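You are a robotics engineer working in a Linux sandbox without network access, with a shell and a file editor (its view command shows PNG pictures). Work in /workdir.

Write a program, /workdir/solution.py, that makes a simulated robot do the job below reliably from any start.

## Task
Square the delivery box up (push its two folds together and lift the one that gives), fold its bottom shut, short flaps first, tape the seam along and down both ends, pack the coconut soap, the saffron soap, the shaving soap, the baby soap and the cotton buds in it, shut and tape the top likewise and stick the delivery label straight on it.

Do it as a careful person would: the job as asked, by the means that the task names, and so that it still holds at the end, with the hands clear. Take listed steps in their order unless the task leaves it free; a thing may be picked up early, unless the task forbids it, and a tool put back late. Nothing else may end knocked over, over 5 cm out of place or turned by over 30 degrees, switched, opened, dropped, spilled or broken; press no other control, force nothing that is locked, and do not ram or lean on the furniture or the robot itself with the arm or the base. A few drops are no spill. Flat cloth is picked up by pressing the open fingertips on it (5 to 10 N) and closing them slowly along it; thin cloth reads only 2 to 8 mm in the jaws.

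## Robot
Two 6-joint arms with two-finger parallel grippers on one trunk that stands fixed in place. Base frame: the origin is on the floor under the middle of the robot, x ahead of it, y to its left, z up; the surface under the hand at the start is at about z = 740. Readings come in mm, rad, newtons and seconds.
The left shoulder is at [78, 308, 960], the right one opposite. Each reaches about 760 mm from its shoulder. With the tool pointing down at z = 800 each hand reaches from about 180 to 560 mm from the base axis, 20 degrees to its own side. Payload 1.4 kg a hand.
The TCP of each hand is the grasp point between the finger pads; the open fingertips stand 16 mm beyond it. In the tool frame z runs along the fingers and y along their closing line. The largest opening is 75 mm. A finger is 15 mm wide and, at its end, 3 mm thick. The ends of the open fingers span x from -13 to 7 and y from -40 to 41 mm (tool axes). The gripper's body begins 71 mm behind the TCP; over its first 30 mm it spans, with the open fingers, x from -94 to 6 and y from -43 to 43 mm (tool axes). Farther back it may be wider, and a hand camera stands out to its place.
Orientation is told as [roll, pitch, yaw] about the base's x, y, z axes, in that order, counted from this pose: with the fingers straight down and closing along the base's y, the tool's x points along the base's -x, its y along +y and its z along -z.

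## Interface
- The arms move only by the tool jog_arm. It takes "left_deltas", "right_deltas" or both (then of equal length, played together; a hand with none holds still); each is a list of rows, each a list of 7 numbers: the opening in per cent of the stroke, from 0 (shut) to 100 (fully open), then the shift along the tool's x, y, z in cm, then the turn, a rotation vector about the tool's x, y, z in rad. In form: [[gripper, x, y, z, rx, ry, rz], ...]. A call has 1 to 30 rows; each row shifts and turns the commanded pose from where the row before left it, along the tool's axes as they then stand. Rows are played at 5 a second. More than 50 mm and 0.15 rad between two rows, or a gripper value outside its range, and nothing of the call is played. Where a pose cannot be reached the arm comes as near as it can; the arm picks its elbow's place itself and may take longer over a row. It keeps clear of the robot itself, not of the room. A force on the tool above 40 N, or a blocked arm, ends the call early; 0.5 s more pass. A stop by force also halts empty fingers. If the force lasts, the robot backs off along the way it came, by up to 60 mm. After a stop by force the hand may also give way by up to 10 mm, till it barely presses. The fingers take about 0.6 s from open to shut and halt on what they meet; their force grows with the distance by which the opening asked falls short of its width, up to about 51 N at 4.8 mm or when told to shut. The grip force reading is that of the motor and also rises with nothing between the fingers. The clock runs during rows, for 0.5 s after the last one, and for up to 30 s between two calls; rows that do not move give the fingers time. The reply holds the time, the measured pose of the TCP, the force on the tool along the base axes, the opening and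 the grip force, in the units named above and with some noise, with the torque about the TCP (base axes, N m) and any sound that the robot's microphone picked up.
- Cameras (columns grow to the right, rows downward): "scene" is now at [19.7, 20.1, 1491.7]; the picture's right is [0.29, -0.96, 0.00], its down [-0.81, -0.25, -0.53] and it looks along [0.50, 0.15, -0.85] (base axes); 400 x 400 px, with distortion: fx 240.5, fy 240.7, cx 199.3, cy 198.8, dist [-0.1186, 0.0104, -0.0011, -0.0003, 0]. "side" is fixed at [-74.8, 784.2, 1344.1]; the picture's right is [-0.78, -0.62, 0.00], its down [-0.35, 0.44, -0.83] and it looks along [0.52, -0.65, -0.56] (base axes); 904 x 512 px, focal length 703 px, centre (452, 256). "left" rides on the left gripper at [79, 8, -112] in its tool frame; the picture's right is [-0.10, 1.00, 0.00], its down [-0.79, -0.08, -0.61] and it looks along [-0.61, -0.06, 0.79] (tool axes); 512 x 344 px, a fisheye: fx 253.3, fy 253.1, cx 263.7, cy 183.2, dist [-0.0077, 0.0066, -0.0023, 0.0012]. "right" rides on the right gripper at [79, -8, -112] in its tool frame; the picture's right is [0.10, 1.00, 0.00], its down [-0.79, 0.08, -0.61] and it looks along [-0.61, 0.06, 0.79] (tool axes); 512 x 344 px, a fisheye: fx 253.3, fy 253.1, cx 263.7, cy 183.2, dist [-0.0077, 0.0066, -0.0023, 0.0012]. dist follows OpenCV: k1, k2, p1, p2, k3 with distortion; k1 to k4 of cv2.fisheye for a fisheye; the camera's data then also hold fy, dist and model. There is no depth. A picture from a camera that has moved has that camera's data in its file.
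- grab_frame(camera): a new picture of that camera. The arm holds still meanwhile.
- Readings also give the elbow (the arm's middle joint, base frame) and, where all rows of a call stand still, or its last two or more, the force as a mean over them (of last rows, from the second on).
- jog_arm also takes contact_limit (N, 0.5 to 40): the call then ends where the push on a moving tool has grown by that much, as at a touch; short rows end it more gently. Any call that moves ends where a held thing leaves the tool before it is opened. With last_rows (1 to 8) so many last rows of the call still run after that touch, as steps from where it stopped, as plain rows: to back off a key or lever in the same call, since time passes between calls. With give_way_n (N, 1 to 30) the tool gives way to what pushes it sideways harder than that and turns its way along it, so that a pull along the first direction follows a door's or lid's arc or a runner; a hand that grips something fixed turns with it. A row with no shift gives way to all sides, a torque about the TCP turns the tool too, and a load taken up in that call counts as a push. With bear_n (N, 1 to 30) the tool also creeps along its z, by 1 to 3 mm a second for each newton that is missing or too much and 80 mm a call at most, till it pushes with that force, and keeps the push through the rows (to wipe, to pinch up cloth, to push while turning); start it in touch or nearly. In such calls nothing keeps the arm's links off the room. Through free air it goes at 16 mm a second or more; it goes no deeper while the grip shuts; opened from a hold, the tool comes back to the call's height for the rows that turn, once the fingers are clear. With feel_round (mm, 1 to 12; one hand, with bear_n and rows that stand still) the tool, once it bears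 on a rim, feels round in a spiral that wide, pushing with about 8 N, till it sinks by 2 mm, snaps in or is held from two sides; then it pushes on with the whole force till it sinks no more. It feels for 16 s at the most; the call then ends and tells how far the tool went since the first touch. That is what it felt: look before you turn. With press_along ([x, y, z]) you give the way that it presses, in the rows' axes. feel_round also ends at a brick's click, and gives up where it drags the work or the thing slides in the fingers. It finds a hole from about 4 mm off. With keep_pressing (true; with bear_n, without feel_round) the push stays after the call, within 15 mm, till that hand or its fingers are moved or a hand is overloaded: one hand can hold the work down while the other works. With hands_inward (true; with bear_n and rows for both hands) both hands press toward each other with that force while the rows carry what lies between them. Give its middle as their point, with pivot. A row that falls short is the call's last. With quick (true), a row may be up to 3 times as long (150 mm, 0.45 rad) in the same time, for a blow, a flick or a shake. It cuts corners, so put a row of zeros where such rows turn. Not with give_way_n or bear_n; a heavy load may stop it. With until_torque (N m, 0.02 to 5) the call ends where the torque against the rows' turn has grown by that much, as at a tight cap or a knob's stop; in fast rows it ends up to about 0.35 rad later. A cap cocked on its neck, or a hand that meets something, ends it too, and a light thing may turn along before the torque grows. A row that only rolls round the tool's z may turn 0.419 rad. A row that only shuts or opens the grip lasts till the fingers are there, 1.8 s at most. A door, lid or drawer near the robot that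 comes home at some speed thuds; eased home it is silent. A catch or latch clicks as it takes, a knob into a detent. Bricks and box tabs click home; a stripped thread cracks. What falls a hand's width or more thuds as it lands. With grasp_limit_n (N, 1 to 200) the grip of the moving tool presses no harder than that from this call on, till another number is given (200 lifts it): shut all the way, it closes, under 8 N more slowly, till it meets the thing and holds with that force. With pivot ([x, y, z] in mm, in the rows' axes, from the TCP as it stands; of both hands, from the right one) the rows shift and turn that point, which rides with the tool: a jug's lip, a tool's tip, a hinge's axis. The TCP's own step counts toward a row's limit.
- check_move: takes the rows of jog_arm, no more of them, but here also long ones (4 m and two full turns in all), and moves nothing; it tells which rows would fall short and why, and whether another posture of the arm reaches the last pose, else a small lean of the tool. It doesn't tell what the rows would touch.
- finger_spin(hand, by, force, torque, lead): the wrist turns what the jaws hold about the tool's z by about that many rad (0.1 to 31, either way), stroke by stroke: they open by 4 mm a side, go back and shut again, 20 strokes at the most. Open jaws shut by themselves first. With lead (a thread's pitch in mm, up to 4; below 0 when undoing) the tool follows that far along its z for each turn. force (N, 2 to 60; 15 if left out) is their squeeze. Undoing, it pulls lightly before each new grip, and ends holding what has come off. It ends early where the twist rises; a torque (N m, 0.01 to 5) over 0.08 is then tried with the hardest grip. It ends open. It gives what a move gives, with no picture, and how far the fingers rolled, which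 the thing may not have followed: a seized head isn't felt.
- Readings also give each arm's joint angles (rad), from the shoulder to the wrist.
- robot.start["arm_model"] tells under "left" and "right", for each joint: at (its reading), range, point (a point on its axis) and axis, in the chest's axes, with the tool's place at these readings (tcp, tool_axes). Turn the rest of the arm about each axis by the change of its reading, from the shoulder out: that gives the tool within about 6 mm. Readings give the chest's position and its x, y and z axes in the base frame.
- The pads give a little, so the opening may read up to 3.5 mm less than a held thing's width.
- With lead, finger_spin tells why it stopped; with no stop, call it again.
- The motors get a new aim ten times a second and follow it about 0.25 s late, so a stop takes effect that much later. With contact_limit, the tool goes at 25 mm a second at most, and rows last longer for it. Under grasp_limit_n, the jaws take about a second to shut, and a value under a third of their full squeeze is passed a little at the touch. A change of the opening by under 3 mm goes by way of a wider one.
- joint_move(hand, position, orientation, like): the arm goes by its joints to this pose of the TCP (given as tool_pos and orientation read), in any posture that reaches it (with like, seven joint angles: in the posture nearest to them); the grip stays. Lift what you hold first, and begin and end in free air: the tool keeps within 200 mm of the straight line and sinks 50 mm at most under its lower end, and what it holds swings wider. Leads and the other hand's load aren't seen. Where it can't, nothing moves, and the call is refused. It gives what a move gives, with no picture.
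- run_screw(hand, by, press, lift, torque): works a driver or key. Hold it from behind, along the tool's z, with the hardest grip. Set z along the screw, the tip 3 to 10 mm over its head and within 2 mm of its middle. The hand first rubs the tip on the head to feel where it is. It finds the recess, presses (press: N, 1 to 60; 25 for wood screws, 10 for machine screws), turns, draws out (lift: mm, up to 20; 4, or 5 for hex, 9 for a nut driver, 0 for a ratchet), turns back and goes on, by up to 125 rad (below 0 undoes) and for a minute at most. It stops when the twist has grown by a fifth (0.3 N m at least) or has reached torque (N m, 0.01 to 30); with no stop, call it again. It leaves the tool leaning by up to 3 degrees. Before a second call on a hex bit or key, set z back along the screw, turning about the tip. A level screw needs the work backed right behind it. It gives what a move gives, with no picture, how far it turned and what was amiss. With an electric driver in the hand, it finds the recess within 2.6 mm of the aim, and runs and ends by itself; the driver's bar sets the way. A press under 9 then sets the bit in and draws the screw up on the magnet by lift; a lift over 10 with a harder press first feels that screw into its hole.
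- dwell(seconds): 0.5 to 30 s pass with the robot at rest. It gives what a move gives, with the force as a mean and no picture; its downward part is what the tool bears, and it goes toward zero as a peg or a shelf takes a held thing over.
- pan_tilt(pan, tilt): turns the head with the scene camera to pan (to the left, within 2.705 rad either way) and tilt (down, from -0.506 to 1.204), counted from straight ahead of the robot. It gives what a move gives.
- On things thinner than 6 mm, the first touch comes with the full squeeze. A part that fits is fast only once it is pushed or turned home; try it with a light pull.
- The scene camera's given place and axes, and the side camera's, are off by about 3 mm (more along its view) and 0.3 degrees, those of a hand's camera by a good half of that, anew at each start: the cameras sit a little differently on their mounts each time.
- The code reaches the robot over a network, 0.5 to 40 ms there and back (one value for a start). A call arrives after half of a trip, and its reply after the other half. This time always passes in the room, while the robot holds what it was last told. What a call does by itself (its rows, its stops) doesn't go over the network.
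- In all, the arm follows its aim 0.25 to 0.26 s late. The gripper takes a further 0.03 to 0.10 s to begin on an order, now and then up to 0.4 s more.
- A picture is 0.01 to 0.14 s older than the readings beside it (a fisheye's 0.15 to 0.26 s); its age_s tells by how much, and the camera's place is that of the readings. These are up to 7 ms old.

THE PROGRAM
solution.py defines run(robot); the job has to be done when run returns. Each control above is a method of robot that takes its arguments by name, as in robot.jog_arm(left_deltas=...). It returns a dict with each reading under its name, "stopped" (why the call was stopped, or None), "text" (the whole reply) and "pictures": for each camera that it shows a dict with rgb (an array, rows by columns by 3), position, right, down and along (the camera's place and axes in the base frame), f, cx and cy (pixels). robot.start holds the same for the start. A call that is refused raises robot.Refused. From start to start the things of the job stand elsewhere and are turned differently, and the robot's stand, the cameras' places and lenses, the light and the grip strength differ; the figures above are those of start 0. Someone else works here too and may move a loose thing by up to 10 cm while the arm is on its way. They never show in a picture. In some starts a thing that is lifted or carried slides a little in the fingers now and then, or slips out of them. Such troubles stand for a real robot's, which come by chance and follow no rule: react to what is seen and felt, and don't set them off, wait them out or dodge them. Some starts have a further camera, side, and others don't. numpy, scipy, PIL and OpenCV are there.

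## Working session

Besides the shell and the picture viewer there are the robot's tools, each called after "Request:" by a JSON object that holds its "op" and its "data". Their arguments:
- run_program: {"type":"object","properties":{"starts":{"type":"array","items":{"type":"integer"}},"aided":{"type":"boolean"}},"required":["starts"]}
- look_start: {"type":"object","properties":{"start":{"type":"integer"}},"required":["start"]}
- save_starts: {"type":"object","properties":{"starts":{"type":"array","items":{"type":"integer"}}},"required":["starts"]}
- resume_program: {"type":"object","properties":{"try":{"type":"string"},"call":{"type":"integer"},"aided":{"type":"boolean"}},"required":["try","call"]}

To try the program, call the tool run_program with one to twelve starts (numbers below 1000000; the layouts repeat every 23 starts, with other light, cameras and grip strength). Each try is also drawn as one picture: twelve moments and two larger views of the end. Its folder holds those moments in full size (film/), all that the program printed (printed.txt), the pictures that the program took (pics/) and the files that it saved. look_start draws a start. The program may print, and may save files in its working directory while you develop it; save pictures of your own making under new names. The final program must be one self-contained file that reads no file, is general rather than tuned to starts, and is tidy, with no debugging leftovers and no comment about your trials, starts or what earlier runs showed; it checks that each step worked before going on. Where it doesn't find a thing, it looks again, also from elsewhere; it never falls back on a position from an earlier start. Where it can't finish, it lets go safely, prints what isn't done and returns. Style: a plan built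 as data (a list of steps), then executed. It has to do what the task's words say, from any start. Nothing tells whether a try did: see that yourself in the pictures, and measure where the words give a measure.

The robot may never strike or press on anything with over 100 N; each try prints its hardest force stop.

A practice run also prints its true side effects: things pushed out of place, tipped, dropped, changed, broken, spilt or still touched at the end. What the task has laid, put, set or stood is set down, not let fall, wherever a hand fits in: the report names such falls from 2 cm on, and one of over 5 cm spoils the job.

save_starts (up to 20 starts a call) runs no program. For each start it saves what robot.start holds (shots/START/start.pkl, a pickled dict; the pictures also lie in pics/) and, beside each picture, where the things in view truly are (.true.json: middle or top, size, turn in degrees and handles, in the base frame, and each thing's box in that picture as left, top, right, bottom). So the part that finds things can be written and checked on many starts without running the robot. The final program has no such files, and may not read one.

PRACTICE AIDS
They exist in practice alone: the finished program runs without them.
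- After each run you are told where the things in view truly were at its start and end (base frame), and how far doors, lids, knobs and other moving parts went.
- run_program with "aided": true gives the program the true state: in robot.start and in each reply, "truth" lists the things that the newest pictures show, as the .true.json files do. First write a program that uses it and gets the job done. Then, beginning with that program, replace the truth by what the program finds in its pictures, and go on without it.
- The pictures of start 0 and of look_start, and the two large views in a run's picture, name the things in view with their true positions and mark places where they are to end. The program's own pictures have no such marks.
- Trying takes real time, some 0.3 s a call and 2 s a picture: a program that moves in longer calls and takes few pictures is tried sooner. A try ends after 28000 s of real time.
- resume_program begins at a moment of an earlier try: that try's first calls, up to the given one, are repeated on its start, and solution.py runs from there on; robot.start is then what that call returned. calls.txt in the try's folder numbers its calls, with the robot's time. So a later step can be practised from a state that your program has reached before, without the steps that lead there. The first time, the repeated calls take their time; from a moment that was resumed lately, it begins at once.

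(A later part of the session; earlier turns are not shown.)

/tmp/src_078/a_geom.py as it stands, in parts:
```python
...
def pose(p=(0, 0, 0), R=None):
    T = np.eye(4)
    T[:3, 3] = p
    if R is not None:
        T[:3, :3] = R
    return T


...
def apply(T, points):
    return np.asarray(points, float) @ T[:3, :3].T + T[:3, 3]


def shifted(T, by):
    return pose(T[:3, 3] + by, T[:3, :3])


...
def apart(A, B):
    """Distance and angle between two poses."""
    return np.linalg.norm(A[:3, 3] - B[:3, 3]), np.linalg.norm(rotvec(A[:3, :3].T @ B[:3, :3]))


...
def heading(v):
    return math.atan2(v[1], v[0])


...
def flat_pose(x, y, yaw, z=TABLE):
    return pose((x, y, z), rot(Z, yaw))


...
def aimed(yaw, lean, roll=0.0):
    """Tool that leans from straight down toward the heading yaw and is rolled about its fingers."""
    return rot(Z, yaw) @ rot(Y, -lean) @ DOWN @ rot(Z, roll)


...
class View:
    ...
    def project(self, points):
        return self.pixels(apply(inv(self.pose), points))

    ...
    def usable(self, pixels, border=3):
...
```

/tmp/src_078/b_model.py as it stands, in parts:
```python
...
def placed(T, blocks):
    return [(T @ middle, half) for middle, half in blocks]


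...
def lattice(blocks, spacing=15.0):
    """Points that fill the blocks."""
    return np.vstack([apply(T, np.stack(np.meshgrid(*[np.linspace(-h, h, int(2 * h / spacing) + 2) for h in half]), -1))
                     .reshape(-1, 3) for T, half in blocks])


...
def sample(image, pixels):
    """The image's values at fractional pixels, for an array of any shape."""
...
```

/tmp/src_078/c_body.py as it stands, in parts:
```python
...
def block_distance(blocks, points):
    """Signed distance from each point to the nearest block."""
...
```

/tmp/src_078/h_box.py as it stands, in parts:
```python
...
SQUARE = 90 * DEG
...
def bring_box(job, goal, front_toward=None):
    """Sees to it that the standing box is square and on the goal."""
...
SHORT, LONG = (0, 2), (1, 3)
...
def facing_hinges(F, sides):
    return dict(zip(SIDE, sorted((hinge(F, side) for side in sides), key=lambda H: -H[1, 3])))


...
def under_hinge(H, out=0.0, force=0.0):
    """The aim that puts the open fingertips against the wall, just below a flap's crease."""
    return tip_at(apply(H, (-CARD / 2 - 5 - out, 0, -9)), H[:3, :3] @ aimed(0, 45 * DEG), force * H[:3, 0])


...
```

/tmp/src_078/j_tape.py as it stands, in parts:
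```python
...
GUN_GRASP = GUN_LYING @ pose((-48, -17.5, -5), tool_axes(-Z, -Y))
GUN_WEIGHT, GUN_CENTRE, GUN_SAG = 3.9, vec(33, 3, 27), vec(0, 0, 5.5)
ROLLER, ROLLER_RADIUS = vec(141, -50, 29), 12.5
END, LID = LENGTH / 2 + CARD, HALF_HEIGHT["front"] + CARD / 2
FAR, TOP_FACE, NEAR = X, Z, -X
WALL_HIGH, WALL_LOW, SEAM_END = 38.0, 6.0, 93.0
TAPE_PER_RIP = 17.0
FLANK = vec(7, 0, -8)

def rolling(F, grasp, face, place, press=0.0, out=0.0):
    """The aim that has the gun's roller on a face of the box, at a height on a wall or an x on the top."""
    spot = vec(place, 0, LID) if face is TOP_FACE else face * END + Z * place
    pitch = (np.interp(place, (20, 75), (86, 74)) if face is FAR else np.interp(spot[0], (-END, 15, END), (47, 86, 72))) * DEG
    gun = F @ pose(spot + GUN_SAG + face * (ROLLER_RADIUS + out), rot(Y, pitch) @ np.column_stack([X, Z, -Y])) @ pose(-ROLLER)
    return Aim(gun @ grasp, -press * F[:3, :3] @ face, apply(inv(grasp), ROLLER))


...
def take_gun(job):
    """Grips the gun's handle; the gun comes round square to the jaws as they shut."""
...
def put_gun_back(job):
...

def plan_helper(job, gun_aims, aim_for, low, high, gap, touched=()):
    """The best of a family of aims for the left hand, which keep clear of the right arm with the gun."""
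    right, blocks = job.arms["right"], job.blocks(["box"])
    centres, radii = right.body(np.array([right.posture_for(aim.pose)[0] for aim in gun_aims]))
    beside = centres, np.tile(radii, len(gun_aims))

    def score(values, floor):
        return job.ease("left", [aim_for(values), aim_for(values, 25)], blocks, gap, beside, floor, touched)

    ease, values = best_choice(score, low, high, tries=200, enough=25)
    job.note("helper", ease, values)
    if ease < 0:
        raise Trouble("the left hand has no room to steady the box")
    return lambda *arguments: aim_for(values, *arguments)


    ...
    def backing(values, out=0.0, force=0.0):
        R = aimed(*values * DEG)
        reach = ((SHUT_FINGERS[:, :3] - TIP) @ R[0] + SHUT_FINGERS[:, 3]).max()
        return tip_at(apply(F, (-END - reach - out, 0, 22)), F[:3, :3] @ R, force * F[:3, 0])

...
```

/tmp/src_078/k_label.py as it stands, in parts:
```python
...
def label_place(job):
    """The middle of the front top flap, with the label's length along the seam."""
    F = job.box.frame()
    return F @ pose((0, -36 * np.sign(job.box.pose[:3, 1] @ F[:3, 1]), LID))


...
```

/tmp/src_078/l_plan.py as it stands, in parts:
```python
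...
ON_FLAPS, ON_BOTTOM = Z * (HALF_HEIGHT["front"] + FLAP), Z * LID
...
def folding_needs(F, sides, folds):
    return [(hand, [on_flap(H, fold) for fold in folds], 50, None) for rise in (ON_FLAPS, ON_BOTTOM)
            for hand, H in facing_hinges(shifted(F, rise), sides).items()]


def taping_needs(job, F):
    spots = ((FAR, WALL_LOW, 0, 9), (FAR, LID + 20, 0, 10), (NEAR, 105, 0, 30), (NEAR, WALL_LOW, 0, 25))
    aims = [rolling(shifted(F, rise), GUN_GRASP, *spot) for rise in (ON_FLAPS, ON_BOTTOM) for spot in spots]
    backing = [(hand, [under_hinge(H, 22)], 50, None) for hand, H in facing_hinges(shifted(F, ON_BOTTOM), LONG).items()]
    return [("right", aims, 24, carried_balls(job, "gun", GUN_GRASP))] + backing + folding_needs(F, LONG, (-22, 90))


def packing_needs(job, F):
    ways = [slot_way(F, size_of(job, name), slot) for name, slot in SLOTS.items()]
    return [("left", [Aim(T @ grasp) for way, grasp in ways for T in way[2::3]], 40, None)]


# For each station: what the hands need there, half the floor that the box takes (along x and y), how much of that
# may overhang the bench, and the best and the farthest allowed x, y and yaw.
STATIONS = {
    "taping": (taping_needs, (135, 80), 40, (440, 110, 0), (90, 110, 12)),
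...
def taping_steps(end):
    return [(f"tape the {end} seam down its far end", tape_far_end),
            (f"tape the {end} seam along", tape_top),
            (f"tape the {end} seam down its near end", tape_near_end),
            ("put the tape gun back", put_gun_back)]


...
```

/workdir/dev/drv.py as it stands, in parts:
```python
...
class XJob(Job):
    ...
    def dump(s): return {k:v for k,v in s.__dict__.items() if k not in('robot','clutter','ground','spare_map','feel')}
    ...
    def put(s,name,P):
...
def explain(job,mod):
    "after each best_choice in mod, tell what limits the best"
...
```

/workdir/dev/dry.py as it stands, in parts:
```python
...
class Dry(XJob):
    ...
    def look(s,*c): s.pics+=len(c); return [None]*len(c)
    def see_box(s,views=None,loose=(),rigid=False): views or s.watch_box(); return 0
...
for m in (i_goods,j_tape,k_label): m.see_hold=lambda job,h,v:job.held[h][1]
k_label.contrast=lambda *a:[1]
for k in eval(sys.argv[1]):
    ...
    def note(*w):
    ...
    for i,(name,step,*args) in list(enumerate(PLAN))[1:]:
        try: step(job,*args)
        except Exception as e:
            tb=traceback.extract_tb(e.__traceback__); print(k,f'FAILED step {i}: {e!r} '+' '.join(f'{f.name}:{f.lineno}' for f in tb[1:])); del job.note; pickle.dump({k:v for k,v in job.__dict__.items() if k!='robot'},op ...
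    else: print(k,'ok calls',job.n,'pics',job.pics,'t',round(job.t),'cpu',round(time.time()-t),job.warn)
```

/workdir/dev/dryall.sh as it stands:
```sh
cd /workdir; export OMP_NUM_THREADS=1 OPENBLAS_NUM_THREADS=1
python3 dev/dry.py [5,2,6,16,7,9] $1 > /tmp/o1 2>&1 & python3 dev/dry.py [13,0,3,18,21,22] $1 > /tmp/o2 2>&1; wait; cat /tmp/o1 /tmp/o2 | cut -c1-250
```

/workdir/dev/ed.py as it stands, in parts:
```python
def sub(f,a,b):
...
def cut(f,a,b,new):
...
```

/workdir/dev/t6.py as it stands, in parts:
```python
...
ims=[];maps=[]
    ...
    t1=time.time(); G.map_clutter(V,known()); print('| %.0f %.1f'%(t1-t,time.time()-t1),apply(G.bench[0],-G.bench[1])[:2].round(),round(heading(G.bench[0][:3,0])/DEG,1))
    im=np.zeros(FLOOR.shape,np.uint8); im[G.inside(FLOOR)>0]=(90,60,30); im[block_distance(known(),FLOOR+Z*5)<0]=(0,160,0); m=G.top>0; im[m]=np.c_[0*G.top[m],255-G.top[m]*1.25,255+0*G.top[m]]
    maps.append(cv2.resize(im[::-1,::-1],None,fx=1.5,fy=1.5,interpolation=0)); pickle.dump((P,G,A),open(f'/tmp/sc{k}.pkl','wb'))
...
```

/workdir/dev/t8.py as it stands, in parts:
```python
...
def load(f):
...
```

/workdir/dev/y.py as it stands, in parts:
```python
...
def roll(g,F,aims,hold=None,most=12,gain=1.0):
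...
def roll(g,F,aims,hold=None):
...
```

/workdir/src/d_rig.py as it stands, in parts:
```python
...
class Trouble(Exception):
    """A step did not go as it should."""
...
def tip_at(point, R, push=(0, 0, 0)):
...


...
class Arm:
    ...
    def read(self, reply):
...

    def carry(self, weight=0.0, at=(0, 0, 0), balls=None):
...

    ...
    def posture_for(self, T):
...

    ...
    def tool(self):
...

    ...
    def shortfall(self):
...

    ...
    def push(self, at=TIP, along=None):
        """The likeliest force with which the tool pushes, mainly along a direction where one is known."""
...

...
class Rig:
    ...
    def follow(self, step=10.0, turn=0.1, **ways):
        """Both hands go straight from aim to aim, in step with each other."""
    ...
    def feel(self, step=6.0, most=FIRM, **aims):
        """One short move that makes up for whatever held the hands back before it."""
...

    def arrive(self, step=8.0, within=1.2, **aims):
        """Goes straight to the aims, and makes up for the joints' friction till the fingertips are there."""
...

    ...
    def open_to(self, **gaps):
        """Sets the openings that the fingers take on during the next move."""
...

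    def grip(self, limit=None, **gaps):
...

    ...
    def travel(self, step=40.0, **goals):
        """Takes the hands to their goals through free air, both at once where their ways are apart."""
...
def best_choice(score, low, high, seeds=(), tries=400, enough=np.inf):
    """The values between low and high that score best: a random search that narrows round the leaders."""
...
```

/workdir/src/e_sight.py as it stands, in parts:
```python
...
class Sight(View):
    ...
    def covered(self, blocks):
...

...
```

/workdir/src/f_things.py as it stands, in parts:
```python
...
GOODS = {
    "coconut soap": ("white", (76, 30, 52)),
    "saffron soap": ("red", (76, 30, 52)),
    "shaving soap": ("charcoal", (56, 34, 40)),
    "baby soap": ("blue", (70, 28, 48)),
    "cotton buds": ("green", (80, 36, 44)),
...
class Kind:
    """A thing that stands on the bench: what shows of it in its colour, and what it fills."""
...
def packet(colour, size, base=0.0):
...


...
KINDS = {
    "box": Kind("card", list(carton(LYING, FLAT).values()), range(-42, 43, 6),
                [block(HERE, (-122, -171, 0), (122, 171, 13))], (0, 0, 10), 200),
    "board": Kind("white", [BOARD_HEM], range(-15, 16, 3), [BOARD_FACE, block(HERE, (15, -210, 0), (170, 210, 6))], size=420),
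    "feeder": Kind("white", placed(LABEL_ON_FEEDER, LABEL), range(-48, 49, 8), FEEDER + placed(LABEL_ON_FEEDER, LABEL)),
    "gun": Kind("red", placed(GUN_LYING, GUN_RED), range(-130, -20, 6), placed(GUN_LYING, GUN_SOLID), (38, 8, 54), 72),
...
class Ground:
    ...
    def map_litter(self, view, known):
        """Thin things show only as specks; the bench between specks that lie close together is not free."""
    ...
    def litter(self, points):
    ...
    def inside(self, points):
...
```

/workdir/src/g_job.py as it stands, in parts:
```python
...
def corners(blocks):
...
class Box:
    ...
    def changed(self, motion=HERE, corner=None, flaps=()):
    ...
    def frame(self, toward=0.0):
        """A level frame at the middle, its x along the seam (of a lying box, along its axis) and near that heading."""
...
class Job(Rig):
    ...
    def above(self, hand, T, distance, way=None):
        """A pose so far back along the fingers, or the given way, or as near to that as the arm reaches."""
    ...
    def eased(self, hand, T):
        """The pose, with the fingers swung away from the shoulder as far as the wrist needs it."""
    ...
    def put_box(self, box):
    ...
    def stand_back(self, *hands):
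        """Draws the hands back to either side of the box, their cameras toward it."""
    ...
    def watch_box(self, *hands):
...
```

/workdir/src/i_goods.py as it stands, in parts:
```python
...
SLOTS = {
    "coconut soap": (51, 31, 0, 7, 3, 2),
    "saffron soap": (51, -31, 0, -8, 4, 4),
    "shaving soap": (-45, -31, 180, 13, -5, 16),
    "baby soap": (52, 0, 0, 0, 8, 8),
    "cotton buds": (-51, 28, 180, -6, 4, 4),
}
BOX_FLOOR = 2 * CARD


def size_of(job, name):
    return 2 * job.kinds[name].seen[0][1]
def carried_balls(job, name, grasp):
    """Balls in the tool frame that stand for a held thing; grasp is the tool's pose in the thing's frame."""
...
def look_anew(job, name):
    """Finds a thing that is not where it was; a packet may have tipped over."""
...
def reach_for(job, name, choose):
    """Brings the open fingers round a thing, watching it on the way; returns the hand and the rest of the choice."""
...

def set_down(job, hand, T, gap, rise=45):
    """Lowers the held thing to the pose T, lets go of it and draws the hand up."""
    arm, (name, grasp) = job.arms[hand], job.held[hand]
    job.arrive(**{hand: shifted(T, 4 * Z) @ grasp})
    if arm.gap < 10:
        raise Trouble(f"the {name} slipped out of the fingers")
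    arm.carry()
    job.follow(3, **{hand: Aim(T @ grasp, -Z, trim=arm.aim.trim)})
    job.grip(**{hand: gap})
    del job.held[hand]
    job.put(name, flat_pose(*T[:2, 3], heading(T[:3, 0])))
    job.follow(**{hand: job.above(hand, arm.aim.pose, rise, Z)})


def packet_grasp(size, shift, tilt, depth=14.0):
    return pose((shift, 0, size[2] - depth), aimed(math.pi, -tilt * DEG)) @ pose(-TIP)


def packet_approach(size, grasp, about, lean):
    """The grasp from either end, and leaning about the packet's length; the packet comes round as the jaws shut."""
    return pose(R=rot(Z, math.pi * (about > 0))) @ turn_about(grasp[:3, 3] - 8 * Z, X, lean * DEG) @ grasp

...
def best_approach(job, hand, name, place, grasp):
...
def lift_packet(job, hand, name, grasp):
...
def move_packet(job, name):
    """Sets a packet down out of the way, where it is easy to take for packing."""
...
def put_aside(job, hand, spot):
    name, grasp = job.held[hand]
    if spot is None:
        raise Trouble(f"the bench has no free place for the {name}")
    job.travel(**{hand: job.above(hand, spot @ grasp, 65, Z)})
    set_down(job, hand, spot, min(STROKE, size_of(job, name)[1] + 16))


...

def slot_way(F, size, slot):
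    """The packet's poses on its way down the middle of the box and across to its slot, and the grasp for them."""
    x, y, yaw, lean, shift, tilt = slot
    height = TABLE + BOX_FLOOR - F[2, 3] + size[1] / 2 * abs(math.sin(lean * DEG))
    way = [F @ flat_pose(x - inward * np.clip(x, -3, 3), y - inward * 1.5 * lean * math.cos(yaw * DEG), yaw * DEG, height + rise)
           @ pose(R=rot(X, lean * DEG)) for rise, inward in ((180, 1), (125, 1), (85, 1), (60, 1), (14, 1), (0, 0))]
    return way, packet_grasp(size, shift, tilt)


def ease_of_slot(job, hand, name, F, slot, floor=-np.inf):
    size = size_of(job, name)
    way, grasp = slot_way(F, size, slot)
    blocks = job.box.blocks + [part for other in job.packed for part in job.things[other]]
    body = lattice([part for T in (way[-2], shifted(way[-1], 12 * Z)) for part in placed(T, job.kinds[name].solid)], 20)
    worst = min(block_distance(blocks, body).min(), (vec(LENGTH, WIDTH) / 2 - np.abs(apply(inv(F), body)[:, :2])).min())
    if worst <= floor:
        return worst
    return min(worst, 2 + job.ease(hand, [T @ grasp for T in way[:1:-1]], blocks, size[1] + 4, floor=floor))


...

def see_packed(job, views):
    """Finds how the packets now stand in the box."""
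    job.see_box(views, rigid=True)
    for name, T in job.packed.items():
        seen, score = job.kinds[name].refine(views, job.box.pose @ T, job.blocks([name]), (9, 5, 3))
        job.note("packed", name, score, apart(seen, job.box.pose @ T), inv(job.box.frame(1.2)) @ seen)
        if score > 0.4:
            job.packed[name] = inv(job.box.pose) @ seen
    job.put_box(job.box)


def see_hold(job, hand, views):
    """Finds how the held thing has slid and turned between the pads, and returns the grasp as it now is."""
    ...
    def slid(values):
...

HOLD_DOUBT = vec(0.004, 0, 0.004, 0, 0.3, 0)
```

```bash
cd /workdir && dev/py - <<'EOF'
from ed import *
f='src/i_goods.py'
sub(f,'(51, 31, 0, 7','(50, 31, 0, 7'); sub(f,'(51, -31, 0,','(50, -31, 0,'); sub(f,'(-51, 28,','(-50, 28,')
cut(f,'def set_down(','def packet_grasp','''def set_down(job, hand, T, gap, rise=45):
    """Lowers the held thing to the pose T unless it meets something, lets go of it and draws the hand up."""
    arm, (name, grasp) = job.arms[hand], job.held[hand]
    job.arrive(**{hand: shifted(T, 60 * Z) @ grasp})
    for height in (36, 18, 5, 3):
        job.feel(8, GENTLE, **{hand: shifted(T, height * Z) @ grasp})
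        job.note("|", -arm.shortfall())
        if arm.gap < 10:
            raise Trouble(f"the {name} slipped out of the fingers")
        if arm.shortfall()[2] < -9:
            job.follow(**{hand: shifted(T, 60 * Z) @ grasp})
            raise Trouble(f"the {name} met something on its way down")
    arm.carry()
    job.follow(3, **{hand: Aim(T @ grasp, -Z, trim=arm.aim.trim)})
    job.grip(**{hand: gap})
    del job.held[hand]
    job.put(name, flat_pose(*T[:2, 3], heading(T[:3, 0])))
    job.follow(**{hand: job.above(hand, arm.aim.pose, rise, Z)})


''')
sub(f,'''    job.travel(**{hand: job.above(hand, spot @ grasp, 65, Z)})
''','''    job.travel(**{hand: job.above(hand, spot @ grasp, 65, Z)})
    see_hanging(job, hand, job.look(hand))
''')
sub(f,'''    job.arrive(**{hand: shifted(T, 60 * Z) @ grasp})
    for height in (36, 18, 5, 3):
        job.feel(8, GENTLE, **{hand: shifted(T, height * Z) @ grasp})''','''    job.arrive(**{hand: job.above(hand, T @ grasp, 60, Z)})
    for height in (36, 18, 5, 3):
        job.feel(8, GENTLE, **{hand: job.above(hand, T @ grasp, height, Z)})''')
sub(f,'job.follow(**{hand: shifted(T, 60 * Z) @ grasp})','job.follow(**{hand: job.above(hand, T @ grasp, 60, Z)})')
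cut(f,'def slot_way(','def see_packed','''def packing_frame(job):
    """A level frame on the middle of the box's floor."""
    F = job.box.frame(heading(job.stations["packing"][:3, 0]))
    return shifted(F, Z * (TABLE + BOX_FLOOR - F[2, 3]))


def in_slot(job, name, slot):
    """The packet's pose in the slot, and the grasp for it."""
    (x, y, yaw, lean, shift, tilt), size = slot, size_of(job, name)
    T = flat_pose(x, y, yaw * DEG, size[1] / 2 * abs(math.sin(lean * DEG))) @ pose(R=rot(X, lean * DEG))
    return packing_frame(job) @ T, packet_grasp(size, shift, tilt)


def way_out(job, T):
    """Poses that take the left hand from T straight up out of the box."""
    return [job.eased("left", shifted(T, rise * Z)) for rise in (60, 85, 125, 180)]


def ease_of_slot(job, name, slot, floor=-np.inf):
    T, grasp = in_slot(job, name, slot)
    blocks = job.box.blocks + [part for other in job.packed for part in job.things[other]]
    body = lattice(placed(shifted(T, 12 * Z), job.kinds[name].solid), 20)
    to_walls = vec(LENGTH, WIDTH) / 2 - np.abs(apply(inv(packing_frame(job)), body)[:, :2])
    worst = min(block_distance(blocks, body).min(), to_walls.min())
    if worst <= floor:
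        return worst
    poses = [shifted(T, rise * Z) @ grasp for rise in (0, 14, 60, 85)]
    return min(worst, 2 + job.ease("left", poses, blocks, size_of(job, name)[1] + 4, floor=floor))


def note_packed(job, name):
    job.kinds[name] = packet(GOODS[name][0], size_of(job, name), BOX_FLOOR)
    job.packed[name] = inv(job.box.pose) @ job.places.pop(name)


def look_into_box(job):
    job.open_to(left=STROKE)
    job.travel(left=way_out(job, packing_frame(job) @ PARTING)[-1])
    see_packed(job, job.look("scene", *SIDE))


def widen_gap(job, name):
    """Where two packets flank the slot closely, opens the jaws between them, which pushes them to the walls."""
    F = packing_frame(job)
    spots = {other: apply(inv(F), corners(job.things[other])) for other in job.packed}
    flanks = sorted((spot[:, 1].mean(), other) for other, spot in spots.items() if abs(spot[:, 0].mean() - SLOTS[name][0]) < 30)
    if len(flanks) != 2:
        return
    low, high = spots[flanks[0][1]][:, 1].max(), spots[flanks[1][1]][:, 1].min()
    job.note("gap", low, high)
    if not 8 < high - low < size_of(job, name)[1] + 24:
        return
    T = F @ pose(Y * (low + high) / 2) @ PARTING
    job.open_to(left=0)
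    job.travel(left=way_out(job, T)[-1])
    job.follow(left=way_out(job, T)[::-1])
    job.arrive(left=shifted(T, 30 * Z))
    job.feel(most=GENTLE, left=shifted(T, 8 * Z))
    if job.arms["left"].shortfall()[2] > -8:
        T = F @ PARTING
        job.arrive(left=T)
        for gap in range(8, 57, 8):
            job.grip(left=gap)
        job.grip(left=20)
        for y, other in flanks:
            shift = math.copysign(35 + size_of(job, other)[1] / 2, y) - y
            job.packed[other] = inv(job.box.pose) @ shifted(job.box.pose @ job.packed[other], shift * F[:3, 1])
    job.follow(15, left=way_out(job, T))
    look_into_box(job)


def pack(job, name):
    """Sets a packet into its slot, or as near to that as the packets before it allow."""
    def score(slot, floor):
        ease = ease_of_slot(job, name, slot, floor)
        return min(6, ease, 5 * ease) - np.abs(slot - SLOTS[name]).sum() / 12

    def choose():
        for _ in range(3):
            size = size_of(job, name)
            ease, slot = best_choice(score, (-75, -55, -30, -18, 16 - size[0] / 2, 0), (75, 55, 210, 18, size[0] / 2 - 16, 32),
                                     [SLOTS[name], *SLOTS.values()], 500, 5)
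            picking, approach = best_approach(job, "left", name, job.places[name], in_slot(job, name, slot)[1])
            job.note("slot", ease, picking, slot)
            if ease_of_slot(job, name, slot) < -3:
                raise Trouble(f"the box has no room for the {name}")
            if picking > 0:
                return "left", approach, min(STROKE, size[1] + 20), slot
            move_packet(job, name)
        raise Trouble(f"the {name} cannot be held so that it goes into the box")

    if name not in job.places and name not in job.packed:
        look_anew(job, name)
    if name in job.places and (np.abs((inv(job.box.pose) @ job.places[name])[:2, 3]) < vec(LENGTH, WIDTH) / 2).all():
        note_packed(job, name)
    bring_box(job, job.stations["packing"])
    if job.failures:
        look_into_box(job)
    if name in job.packed:
        return
    widen_gap(job, name)
    slot = reach_for(job, name, choose)[1]
    T, grasp = in_slot(job, name, slot)
    lift_packet(job, "left", name, grasp)
    job.travel(left=way_out(job, T @ grasp)[-1])
    views = job.look("scene", *SIDE)
    job.see_box(views, rigid=True)
    T, grasp = in_slot(job, name, slot)[0], see_hanging(job, "left", views[1:])
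    job.follow(left=way_out(job, T @ grasp)[::-1])
    set_down(job, "left", T, size_of(job, name)[1] + 8, 22)
    note_packed(job, name)
    job.follow(15, left=way_out(job, T @ grasp))
    job.grip(left=STROKE)
    see_packed(job, job.look("scene", *SIDE))


''')
sub(f,'''

HOLD_DOUBT = vec(0.004, 0, 0.004, 0, 0.3, 0)
''','''

def see_hanging(job, hand, views):
    """Shifts the planned grasp so that the held packet's foot comes down where it should, however it has slid."""
    name, grasp = job.held[hand]
    hanging = corners(placed(grasp @ inv(see_hold(job, hand, views)), job.kinds[name].solid))
    job.held[hand] = name, shifted(grasp, -vec(*hanging.mean(0)[:2], hanging[:, 2].min()))
    return job.held[hand][1]
''')
sub(f,'BOX_FLOOR = 2 * CARD\n','BOX_FLOOR = 2 * CARD\nPARTING = pose((61, 0, 29), aimed(math.pi, -7 * DEG)) @ pose(-TIP)\nHOLD_DOUBT = vec(0.004, 0, 0.004, 0, 0.3, 0)\n')
# ---- tape
f='src/j_tape.py'
sub(f,'WALL_HIGH, WALL_LOW, SEAM_END = 38.0, 6.0, 93.0\nTAPE_PER_RIP = 17.0\n','WALL_HIGH, WALL_LOW = 38.0, 6.0\nSEAM_SPOTS = np.linspace(95, -94, 12)\nTAPE_PER_RIP, ROLLER_PRESS, FLAP_PRESS = 17.0, 5.5, 14.0\n')
cut(f,'def plan_helper(',None,'''def backing(F, values, out=0.0, force=0.0):
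    """The aim that has the shut fingertips high on the near wall; values are the hand's yaw, lean and roll."""
    R = aimed(*values * DEG)
    reach = ((FINGER_BALLS[:2, :3] - TIP) @ R[0] + FINGER_BALLS[:2, 3]).max()
    return tip_at(apply(F, (-END - reach - out, 0, 35)), F[:3, :3] @ R, force * F[:3, 0])


def holding_flaps(F, values, out=0.0, force=0.0):
    """The aim that has a fingertip on each long flap; values are the place along the seam, the yaw and the lean."""
    spot = (values[0], 0, LID + 2.4 * out + 7 * math.sin(values[2] * DEG))
    return tip_at(apply(F, spot), F[:3, :3] @ aimed(*values[1:] * DEG), -force * Z)


def hooking(F, values, out=0.0, force=0.0):
    """The aim that has the shut fingers' flank on the far edge; values are the hand's pitch, tilt and roll."""
    R = F[:3, :3] @ rot(Y, -values[0] * DEG)
    T = pose(apply(F, (END - 2.6, 0, LID - 2.4)) + out * R[:, 0], R @ rot(X, -values[1] * DEG) @ aimed(0, 0, values[2] * DEG))
    return Aim(T @ pose(-FLANK), -R[:, 0] * force / math.cos(values[0] * DEG), FLANK)


def plan_helper(job, gun_aims, family, low, high, gap, force):
    """The best of a family of aims for the left hand, which keep clear of the right arm with the gun."""
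    F, right, blocks = job.box.frame(), job.arms["right"], job.blocks(["box"])
    box = job.box.changed(flaps={(wall, job.box.upper_end): SQUARE for wall in WALLS if family is holding_flaps})
    centres, radii = right.body(np.array([right.posture_for(aim.pose)[0] for aim in gun_aims]))
    beside = centres, np.tile(radii, len(gun_aims))

    def score(values, floor):
        aims = [family(F, values, 0, force), family(F, values, 25)]
        return min(job.ease("left", aims, blocks, gap, beside, floor), 36 + 2 * job.ease("left", aims[:1], box.blocks, gap))

    ease, values = best_choice(score, low, high, tries=200, enough=25)
    job.note("helper", ease, values)
    if ease < 0:
        raise Trouble("the left hand has no room to steady the box")
    job.open_to(left=gap)
    return lambda *arguments: family(F, values, *arguments)


def roll_along(job, F, grasp, face, start, end, steady=None):
    """Rolls the tape on from start to end and lifts the roller; returns how many of the rips due were not heard."""
    def step(place, press, out=0.0):
        job.feel(right=rolling(F, grasp, face, place, press, out), **({"left": steady(0, press)} if steady else {}))
        return (apply(inv(F) @ arm.tool() @ inv(grasp), ROLLER) - GUN_SAG)[0 if face is TOP_FACE else 2]

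    arm, way = job.arms["right"], 1 if face is FAR else -1
    job.rips, due = 0, 1 + round(abs(end - start) / TAPE_PER_RIP)
    for _ in range(3):
        if abs(step(start, 0, 4) - start) < 2:
            break
    step(start, 2)
    beyond = vec(3, 6, 9) if face is FAR else vec(-1, -3)
    for place in [*np.linspace(start, end, int(abs(end - start) / 6) + 2), *(end + beyond)]:
        reached = step(place, ROLLER_PRESS + job.failures)
        job.note("|", f"{reached:.0f}:{job.rips}")
        if job.rips >= due and (end - reached) * way < 10:
            step(reached, ROLLER_PRESS)
            break
    lifted = [shifted(arm.aim.pose, out * F[:3, :3] @ face) for out in (0, 60 if face is TOP_FACE else 16)]
    job.follow(8, right=lifted, **({"left": steady(0)} if steady else {}))
    return max(0, due - job.rips)


def tape_wall(job, F, grasp, face, start, end, steady):
    for _ in range(2):
        job.arrive(right=rolling(F, grasp, face, start, 0, 9), left=steady(0))
        missed = roll_along(job, F, grasp, face, start, end, steady)
        if not missed:
            break
    job.follow(6, left=steady(25))
    if missed:
        raise Trouble("too little tape came off on the box's end")


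def ready_to_tape(job):
    """Takes the gun if need be; returns the box's frame, the usual grasp shifted to where the roller is, and the views."""
    for _ in range(3):
        under_way = "right" in job.held and not job.failures
        take_gun(job)
        F, arm = job.box.frame(), job.arms["right"]
        if apart(arm.aim.pose, rolling(F, GUN_GRASP, TOP_FACE, 0).pose)[1] > 50 * DEG:
            job.travel(right=rolling(F, GUN_GRASP, TOP_FACE, 60, 0, 70))
        views = job.look("scene", *SIDE) if under_way else job.watch_box("left") + job.look("right")
        job.see_box(views[:2], rigid=True)
        grasp = see_hold(job, "right", views)
        if apart(grasp, GUN_GRASP)[1] < 9 * DEG:
            return job.box.frame(), shifted(GUN_GRASP, ROLLER - apply(GUN_GRASP @ inv(grasp), ROLLER)), views[:2]
        put_gun_back(job)
    raise Trouble("the tape gun does not stay straight in the fingers")


def bare_spots(job, views):
    """The spots along the seam that do not show the tape, which is warmer in colour than the card beside it."""
    gun = placed(job.arms["right"].tool() @ inv(job.held["right"][1]), KINDS["gun"].solid)
    points = apply(job.box.frame(), [[(x, y, LID) for y in (-42, -11, 11, 42)] for x in SEAM_SPOTS])
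    votes = np.zeros(len(SEAM_SPOTS))
    for view in views:
        pixels, behind = view.project(points), view.covered([(T, half + 10) for T, half in gun])
        shown = view.usable(pixels) & (sample(behind.astype(np.float32), pixels) < 0.5)
        warmth = sample(cv2.blur(view.tints[..., 0], (3, 3)), pixels)
        if shown[:, ::3].any():
            card = np.median(warmth[:, ::3][shown[:, ::3]])
            votes += (np.tanh((warmth - card - 0.17) / 0.1) * shown)[:, 1:3].sum(1)
    job.note("tape", votes)
    return SEAM_SPOTS[votes <= 0]


def tape_far_end(job):
    """Lays the tape up the far wall, with the left fingertips behind the near wall."""
    F, grasp, _ = ready_to_tape(job)
    gun_aims = [rolling(F, grasp, FAR, z) for z in (WALL_LOW, WALL_HIGH)]
    steady = plan_helper(job, gun_aims, backing, (-70, 30, -90), (10, 75, 90), 0, ROLLER_PRESS)
    job.travel(right=rolling(F, grasp, FAR, WALL_HIGH, 0, 18), left=steady(25))
    tape_wall(job, F, grasp, FAR, WALL_LOW, WALL_HIGH, steady)


def tape_flaps_shut(job):
    """Lays the tape on the seam's far part, while the left hand holds the flaps shut."""
    F, grasp, _ = ready_to_tape(job)
    gun_aims = [rolling(F, grasp, TOP_FACE, x) for x in (END, 20)]
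    steady = plan_helper(job, gun_aims, holding_flaps, (-65, -30, 15), (-45, 0, 45), 56, FLAP_PRESS)
    job.travel(right=rolling(F, grasp, FAR, LID + 10, 0, 16), left=steady(25))
    for out, gap in ((16, 56), (12, 56), (8, 56), (5, 40), (2, 26)):
        job.open_to(left=gap)
        job.feel(left=steady(out), right=rolling(F, grasp, FAR, LID + 22 - out / 2, 0, 12))
    job.feel(left=steady(0, FLAP_PRESS + job.failures))
    job.note("flaps held", -job.arms["left"].shortfall(), job.arms["left"].push(), job.arms["left"].lag())
    job.feel(12, right=rolling(F, grasp, TOP_FACE, SEAM_SPOTS[0] + 3, 0, 9))
    missed = roll_along(job, F, grasp, TOP_FACE, SEAM_SPOTS[0], SEAM_SPOTS[4])
    job.follow(left=[steady(0), steady(25)])
    if missed > 2:
        raise Trouble("too little tape came off on the flaps")
    job.put_box(job.box.changed(flaps={(wall, job.box.upper_end): SQUARE for wall in WALLS}))
    job.stand_back("left")


def tape_seam(job):
    """Rolls the tape on along the seam till none of it is bare."""
    for _ in range(4):
        F, grasp, views = ready_to_tape(job)
        bare = bare_spots(job, views)
        if not len(bare):
            return
        start = min(bare[0] + 3, SEAM_SPOTS[0])
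        job.travel(right=rolling(F, grasp, TOP_FACE, start, 0, 30))
        job.feel(right=rolling(F, grasp, TOP_FACE, start, 0, 14))
        roll_along(job, F, grasp, TOP_FACE, start, bare[-1])
    raise Trouble("the seam still shows bare")


def tape_near_end(job):
    """Lays the tape down the near wall, with the left fingers' flank on the far edge, and tears it off."""
    F, grasp, _ = ready_to_tape(job)
    gun_aims = [job.arms["right"].aim, rolling(F, grasp, NEAR, WALL_HIGH), rolling(F, grasp, NEAR, WALL_LOW)]
    steady = plan_helper(job, gun_aims, hooking, (15, -10, -30), (45, 55, 30), 0, ROLLER_PRESS)
    job.travel(right=rolling(F, grasp, NEAR, LID + 40, 0, 14), left=steady(25))
    job.feel(12, right=rolling(F, grasp, NEAR, LID + 20, 0, 12))
    tape_wall(job, F, grasp, NEAR, WALL_HIGH, WALL_LOW, steady)
    job.stand_back("left")
    job.follow(right=rolling(F, grasp, NEAR, 105, 0, 30))
''')
f='src/l_plan.py'
sub(f,'''            (f"tape the {end} seam along", tape_top),
''','''            (f"tape the {end} flaps shut", tape_flaps_shut),
            (f"tape the {end} seam all along", tape_seam),
''')
cut(f,'    backing = [(hand','\n\ndef packing_needs','''    needs = [(hand, [under_hinge(H, 22)], 50, None) for hand, H in facing_hinges(shifted(F, ON_BOTTOM), LONG).items()]
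    needs.append(("left", [holding_flaps(shifted(F, ON_BOTTOM), vec(-55, -10, 30), 0, FLAP_PRESS)], 30, None))
    return [("right", aims, 24, carried_balls(job, "gun", GUN_GRASP))] + needs + folding_needs(F, LONG, (-22, 90))
''')
cut(f,'    ways = [slot_way','\n\n# For each station','''    poses = [np.matmul(*in_slot(shifted(F, BOX_FLOOR * Z), size_of(job, name), slot)) for name, slot in SLOTS.items()]
    return [("left", [Aim(shifted(T, rise * Z)) for T in poses for rise in (0, 85)], 40, None)]
''')
f='src/i_goods.py'
sub(f,'def in_slot(job, name, slot):','def in_slot(F, size, slot):')
sub(f,'(x, y, yaw, lean, shift, tilt), size = slot, size_of(job, name)','x, y, yaw, lean, shift, tilt = slot')
sub(f,'return packing_frame(job) @ T, packet_grasp','return F @ T, packet_grasp')
sub(f,'''    T, grasp = in_slot(job, name, slot)
    blocks''','''    F, size = packing_frame(job), size_of(job, name)
    T, grasp = in_slot(F, size, slot)
    blocks''')
sub(f,'apply(inv(packing_frame(job)), body)','apply(inv(F), body)')
sub(f,'blocks, size_of(job, name)[1] + 4,','blocks, size[1] + 4,')
sub(f,'in_slot(job, name, slot)[1])','packet_grasp(size, *slot[4:]))')
sub(f,'''    T, grasp = in_slot(job, name, slot)
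    lift''','''    size = size_of(job, name)
    T, grasp = in_slot(packing_frame(job), size, slot)
    lift''')
sub(f,'in_slot(job, name, slot)[0]','in_slot(packing_frame(job), size, slot)[0]')
sub(f,'T, size_of(job, name)[1] + 8, 22','T, size[1] + 8, 22')
sub('dev/dry.py',"k_label.contrast=","j_tape.bare_spots=lambda job,v:SEAM_SPOTS[5:] if job.__dict__.__setitem__('odd',not getattr(job,'odd',0)) or job.odd else []\nk_label.contrast=")
s=open('dev/t6.py').read(); L=s.split('\n'); i=[k for k,l in enumerate(L) if l.startswith('    im=np.zeros')][0]
open('dev/t6.py','w').write('\n'.join(L[:i]+["    G.map_litter(V[0],known()); pickle.dump((P,G,A),open(f'/tmp/sc{k}.pkl','wb'))",
"    Q=FLOOR[::-1,::-1][40:]; im=sample(V[0].rgb,V[0].project(Q)).copy(); im[(G.litter(Q)<4)&(G.inside(Q)>0),0]=255; ims.append(im)","cv2.imwrite('/workdir/view/a.jpg',np.vstack([np.hstack(ims[i:i+4]) for i in (0,4,8)])[...,::-1])"]))
from t8 import *
for r,n in (('078_start1',283),('078_start1',343),('078_start3',329),('078_start2',413)):
    job,V=views(r,n); bare_spots(job,V[:2])
EOF
dev/py dev/t6.py | cut -c1-60 | tail -2
```

```text
   283 tape [3.8 4.0 4.0 4.0 4.0 -2.7 -3.8 -3.7 -3.7 -3.7 -3.8 -3.8]
   343 tape [2.0 2.0 2.0 2.0 2.0 2.0 2.0 0.00 0.00 0.00 0.00 0.00]
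   329 tape [2.0 2.0 2.0 2.0 2.0 2.0 2.0 0.00 0.00 0.00 0.00 0.00]
   413 tape [1.7 2.0 2.0 2.0 2.0 2.0 2.0 1.00 0.00 0.00 0.00 0.00]
21 boa 0.78 (650 229 -2) fee 0.90 (1 -2 -0) gun 0.90 (8 -1 -
22 boa 0.74 (750 149 1) fee 0.84 (-2 -1 -1) gun 0.90 (2 -0 -
```

View /workdir/view/a.jpg

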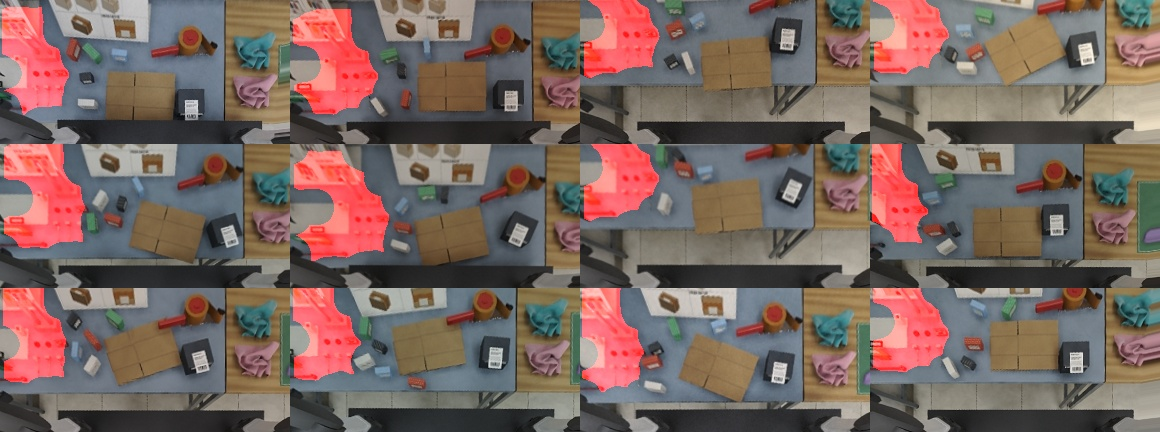

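```bash
cd /workdir && time dev/dryall.sh
```

```text
5 FAILED step 26: Trouble('the left hand cannot reach [364. 255. 910.]') stick_label:117 follow:204 order:108
2 ok calls 526 pics 153 t 1068 cpu 67 {}
6 ok calls 546 pics 157 t 1088 cpu 60 {}
16 ok calls 542 pics 157 t 1085 cpu 55 {}
7 FAILED step 16: Trouble('the baby soap cannot be held so that it goes into the box') pack:306 reach_for:66 choose:294
9 FAILED step 17: Trouble('the cotton buds cannot be held so that it goes into the box') pack:306 reach_for:66 choose:294
13 ok calls 557 pics 161 t 1074 cpu 62 {}
0 ok calls 533 pics 153 t 1083 cpu 70 {}
3 ok calls 546 pics 157 t 1100 cpu 63 {}
18 ok calls 559 pics 161 t 1124 cpu 59 {}
21 ok calls 527 pics 153 t 1067 cpu 50 {}
22 ok calls 535 pics 153 t 1092 cpu 54 {}
real	5m58.786s
user	9m15.881s
sys	0m0.923s
```

```bash
cd /workdir && cat > dev/redo.py <<'EOF'
"""redo.py layout step notes [module]: repeat a failed dry step"""
import sys; k,i=int(sys.argv[1]),int(sys.argv[2]); N=sys.argv[3].split(','); M=sys.argv[4:]; sys.argv[1]='[]'
from dry import *
job=load(f'/tmp/pre{k}.pkl'); job.__class__=Dry
Kind.find=lambda s,*a,**k:(job.gun_home if s.colour=='red' else label_place(job),1.0)
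job.note=lambda *w: say('  ',*w) if w[0] in N else 0
if M: explain(job,sys.modules[M[0]])
say(job.stations,[(n[:3],T) for n,T in job.places.items()])
try: PLAN[i][1](job,*PLAN[i][2:]); print('ok')
except Exception as e: print(repr(e),' '.join(f'{f.name}:{f.lineno}' for f in traceback.extract_tb(e.__traceback__)[1:]))
EOF
sed -i "s|        try: step(job,\*args)|        pickle.dump({k:v for k,v in job.__dict__.items() if k not in('robot','note')},open(f'/tmp/pre{k}.pkl','wb'))\n        try: step(job,*args)|" dev/dry.py; for k in 5 7 9; do cp /tmp/fail$k.pkl /tmp/pre$k.pkl; done; (dev/py dev/redo.py 7 16 move,slot > /tmp/o1 2>&1 &  dev/py dev/redo.py 9 17 move,slot > /tmp/o2 2>&1; wait; cat /tmp/o1 /tmp/o2) | cut -c1-260; sed -n 112,121p src/k_label.py
```

```text
(<440 68 0> <383 26 89> <379 110 70> <382 40 -1> <386 33 -1>) ((boa <636 134 0>) (fee <302 -318 18>) (lab <508 297 145>) (cot <366 331 69>) (gun <628 -227 -71>) (bab <523 -229 -58>))
   slot 6.0 -487 [52 0.00 0.00 0.00 8.0 8.0]
   move baby soap left 7.0 [0.82 -7.4 -50 2.9] 3.3 <586 219 -115>
   move baby soap right 10 [-1.0 0.00 0.00 0.00] 7.9 <530 -232 122>
   slot 6.0 -497 [52 0.00 0.00 0.00 8.0 8.0]
   move baby soap left 6.0 [-0.92 -12 -50 7.7] 3.1 <282 445 -88>
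   move baby soap right 10 [-1.0 0.00 0.00 0.00] 7.9 <540 -231 -98>
   slot 6.0 -418 [52 0.00 0.00 0.00 8.0 8.0]
   move baby soap left 4.6 [0.75 -38 -39 -0.98] 4.6 <594 204 109>
   move baby soap right 10 [-1.0 0.00 0.00 0.00] 7.8 <538 -228 72>
Trouble('the baby soap cannot be held so that it goes into the box') pack:306 reach_for:66 choose:294
(<430 91 -0> <357 45 91> <400 80 70> <429 56 -1> <350 5 1>) ((boa <593 40 -0>) (fee <311 -310 -24>) (lab <745 479 6>) (gun <575 -283 -68>) (cot <477 -346 72>))
   slot 5.5 -718 [-50 28 180 -6.0 4.0 4.0]
   move cotton buds right 10 [-1.0 0.00 0.00 0.00] 7.8 <472 -363 144>
   slot 5.5 -848 [-50 28 180 -6.0 4.0 4.0]
   move cotton buds right 10 [-1.0 0.00 0.00 0.00] 7.8 <454 -353 72>
   slot 5.5 -688 [-50 28 180 -6.0 4.0 4.0]
   move cotton buds right 10 [-1.0 0.00 0.00 0.00] 7.9 <463 -350 -134>
Trouble('the cotton buds cannot be held so that it goes into the box') pack:306 reach_for:66 choose:294
    away = -unit(free[:3, 2] * (1, 1, 0))
    job.open_to(**{hand: 12})
    job.follow(**{hand: free})
    del job.held[hand]
    job.follow(4, **{hand: shifted(free, 40 * away)})
    job.follow(**{hand: shifted(free, 60 * away + 50 * Z)})
    for x, y, last in ((-16, 18, (8, -18)), (16, 18, (-16, 18)), (-16, -10, (16, 18))):
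        job.follow(6, **{helper: [pressing(values, *last), pressing(values, *last, 18), pressing(values, x, y, 18),
                                  pressing(values, x, y), pressing(values, x, y, 0, 10)]})
    job.follow(**{helper: [pressing(values, x, y), pressing(values, x, y, 40)]})
```

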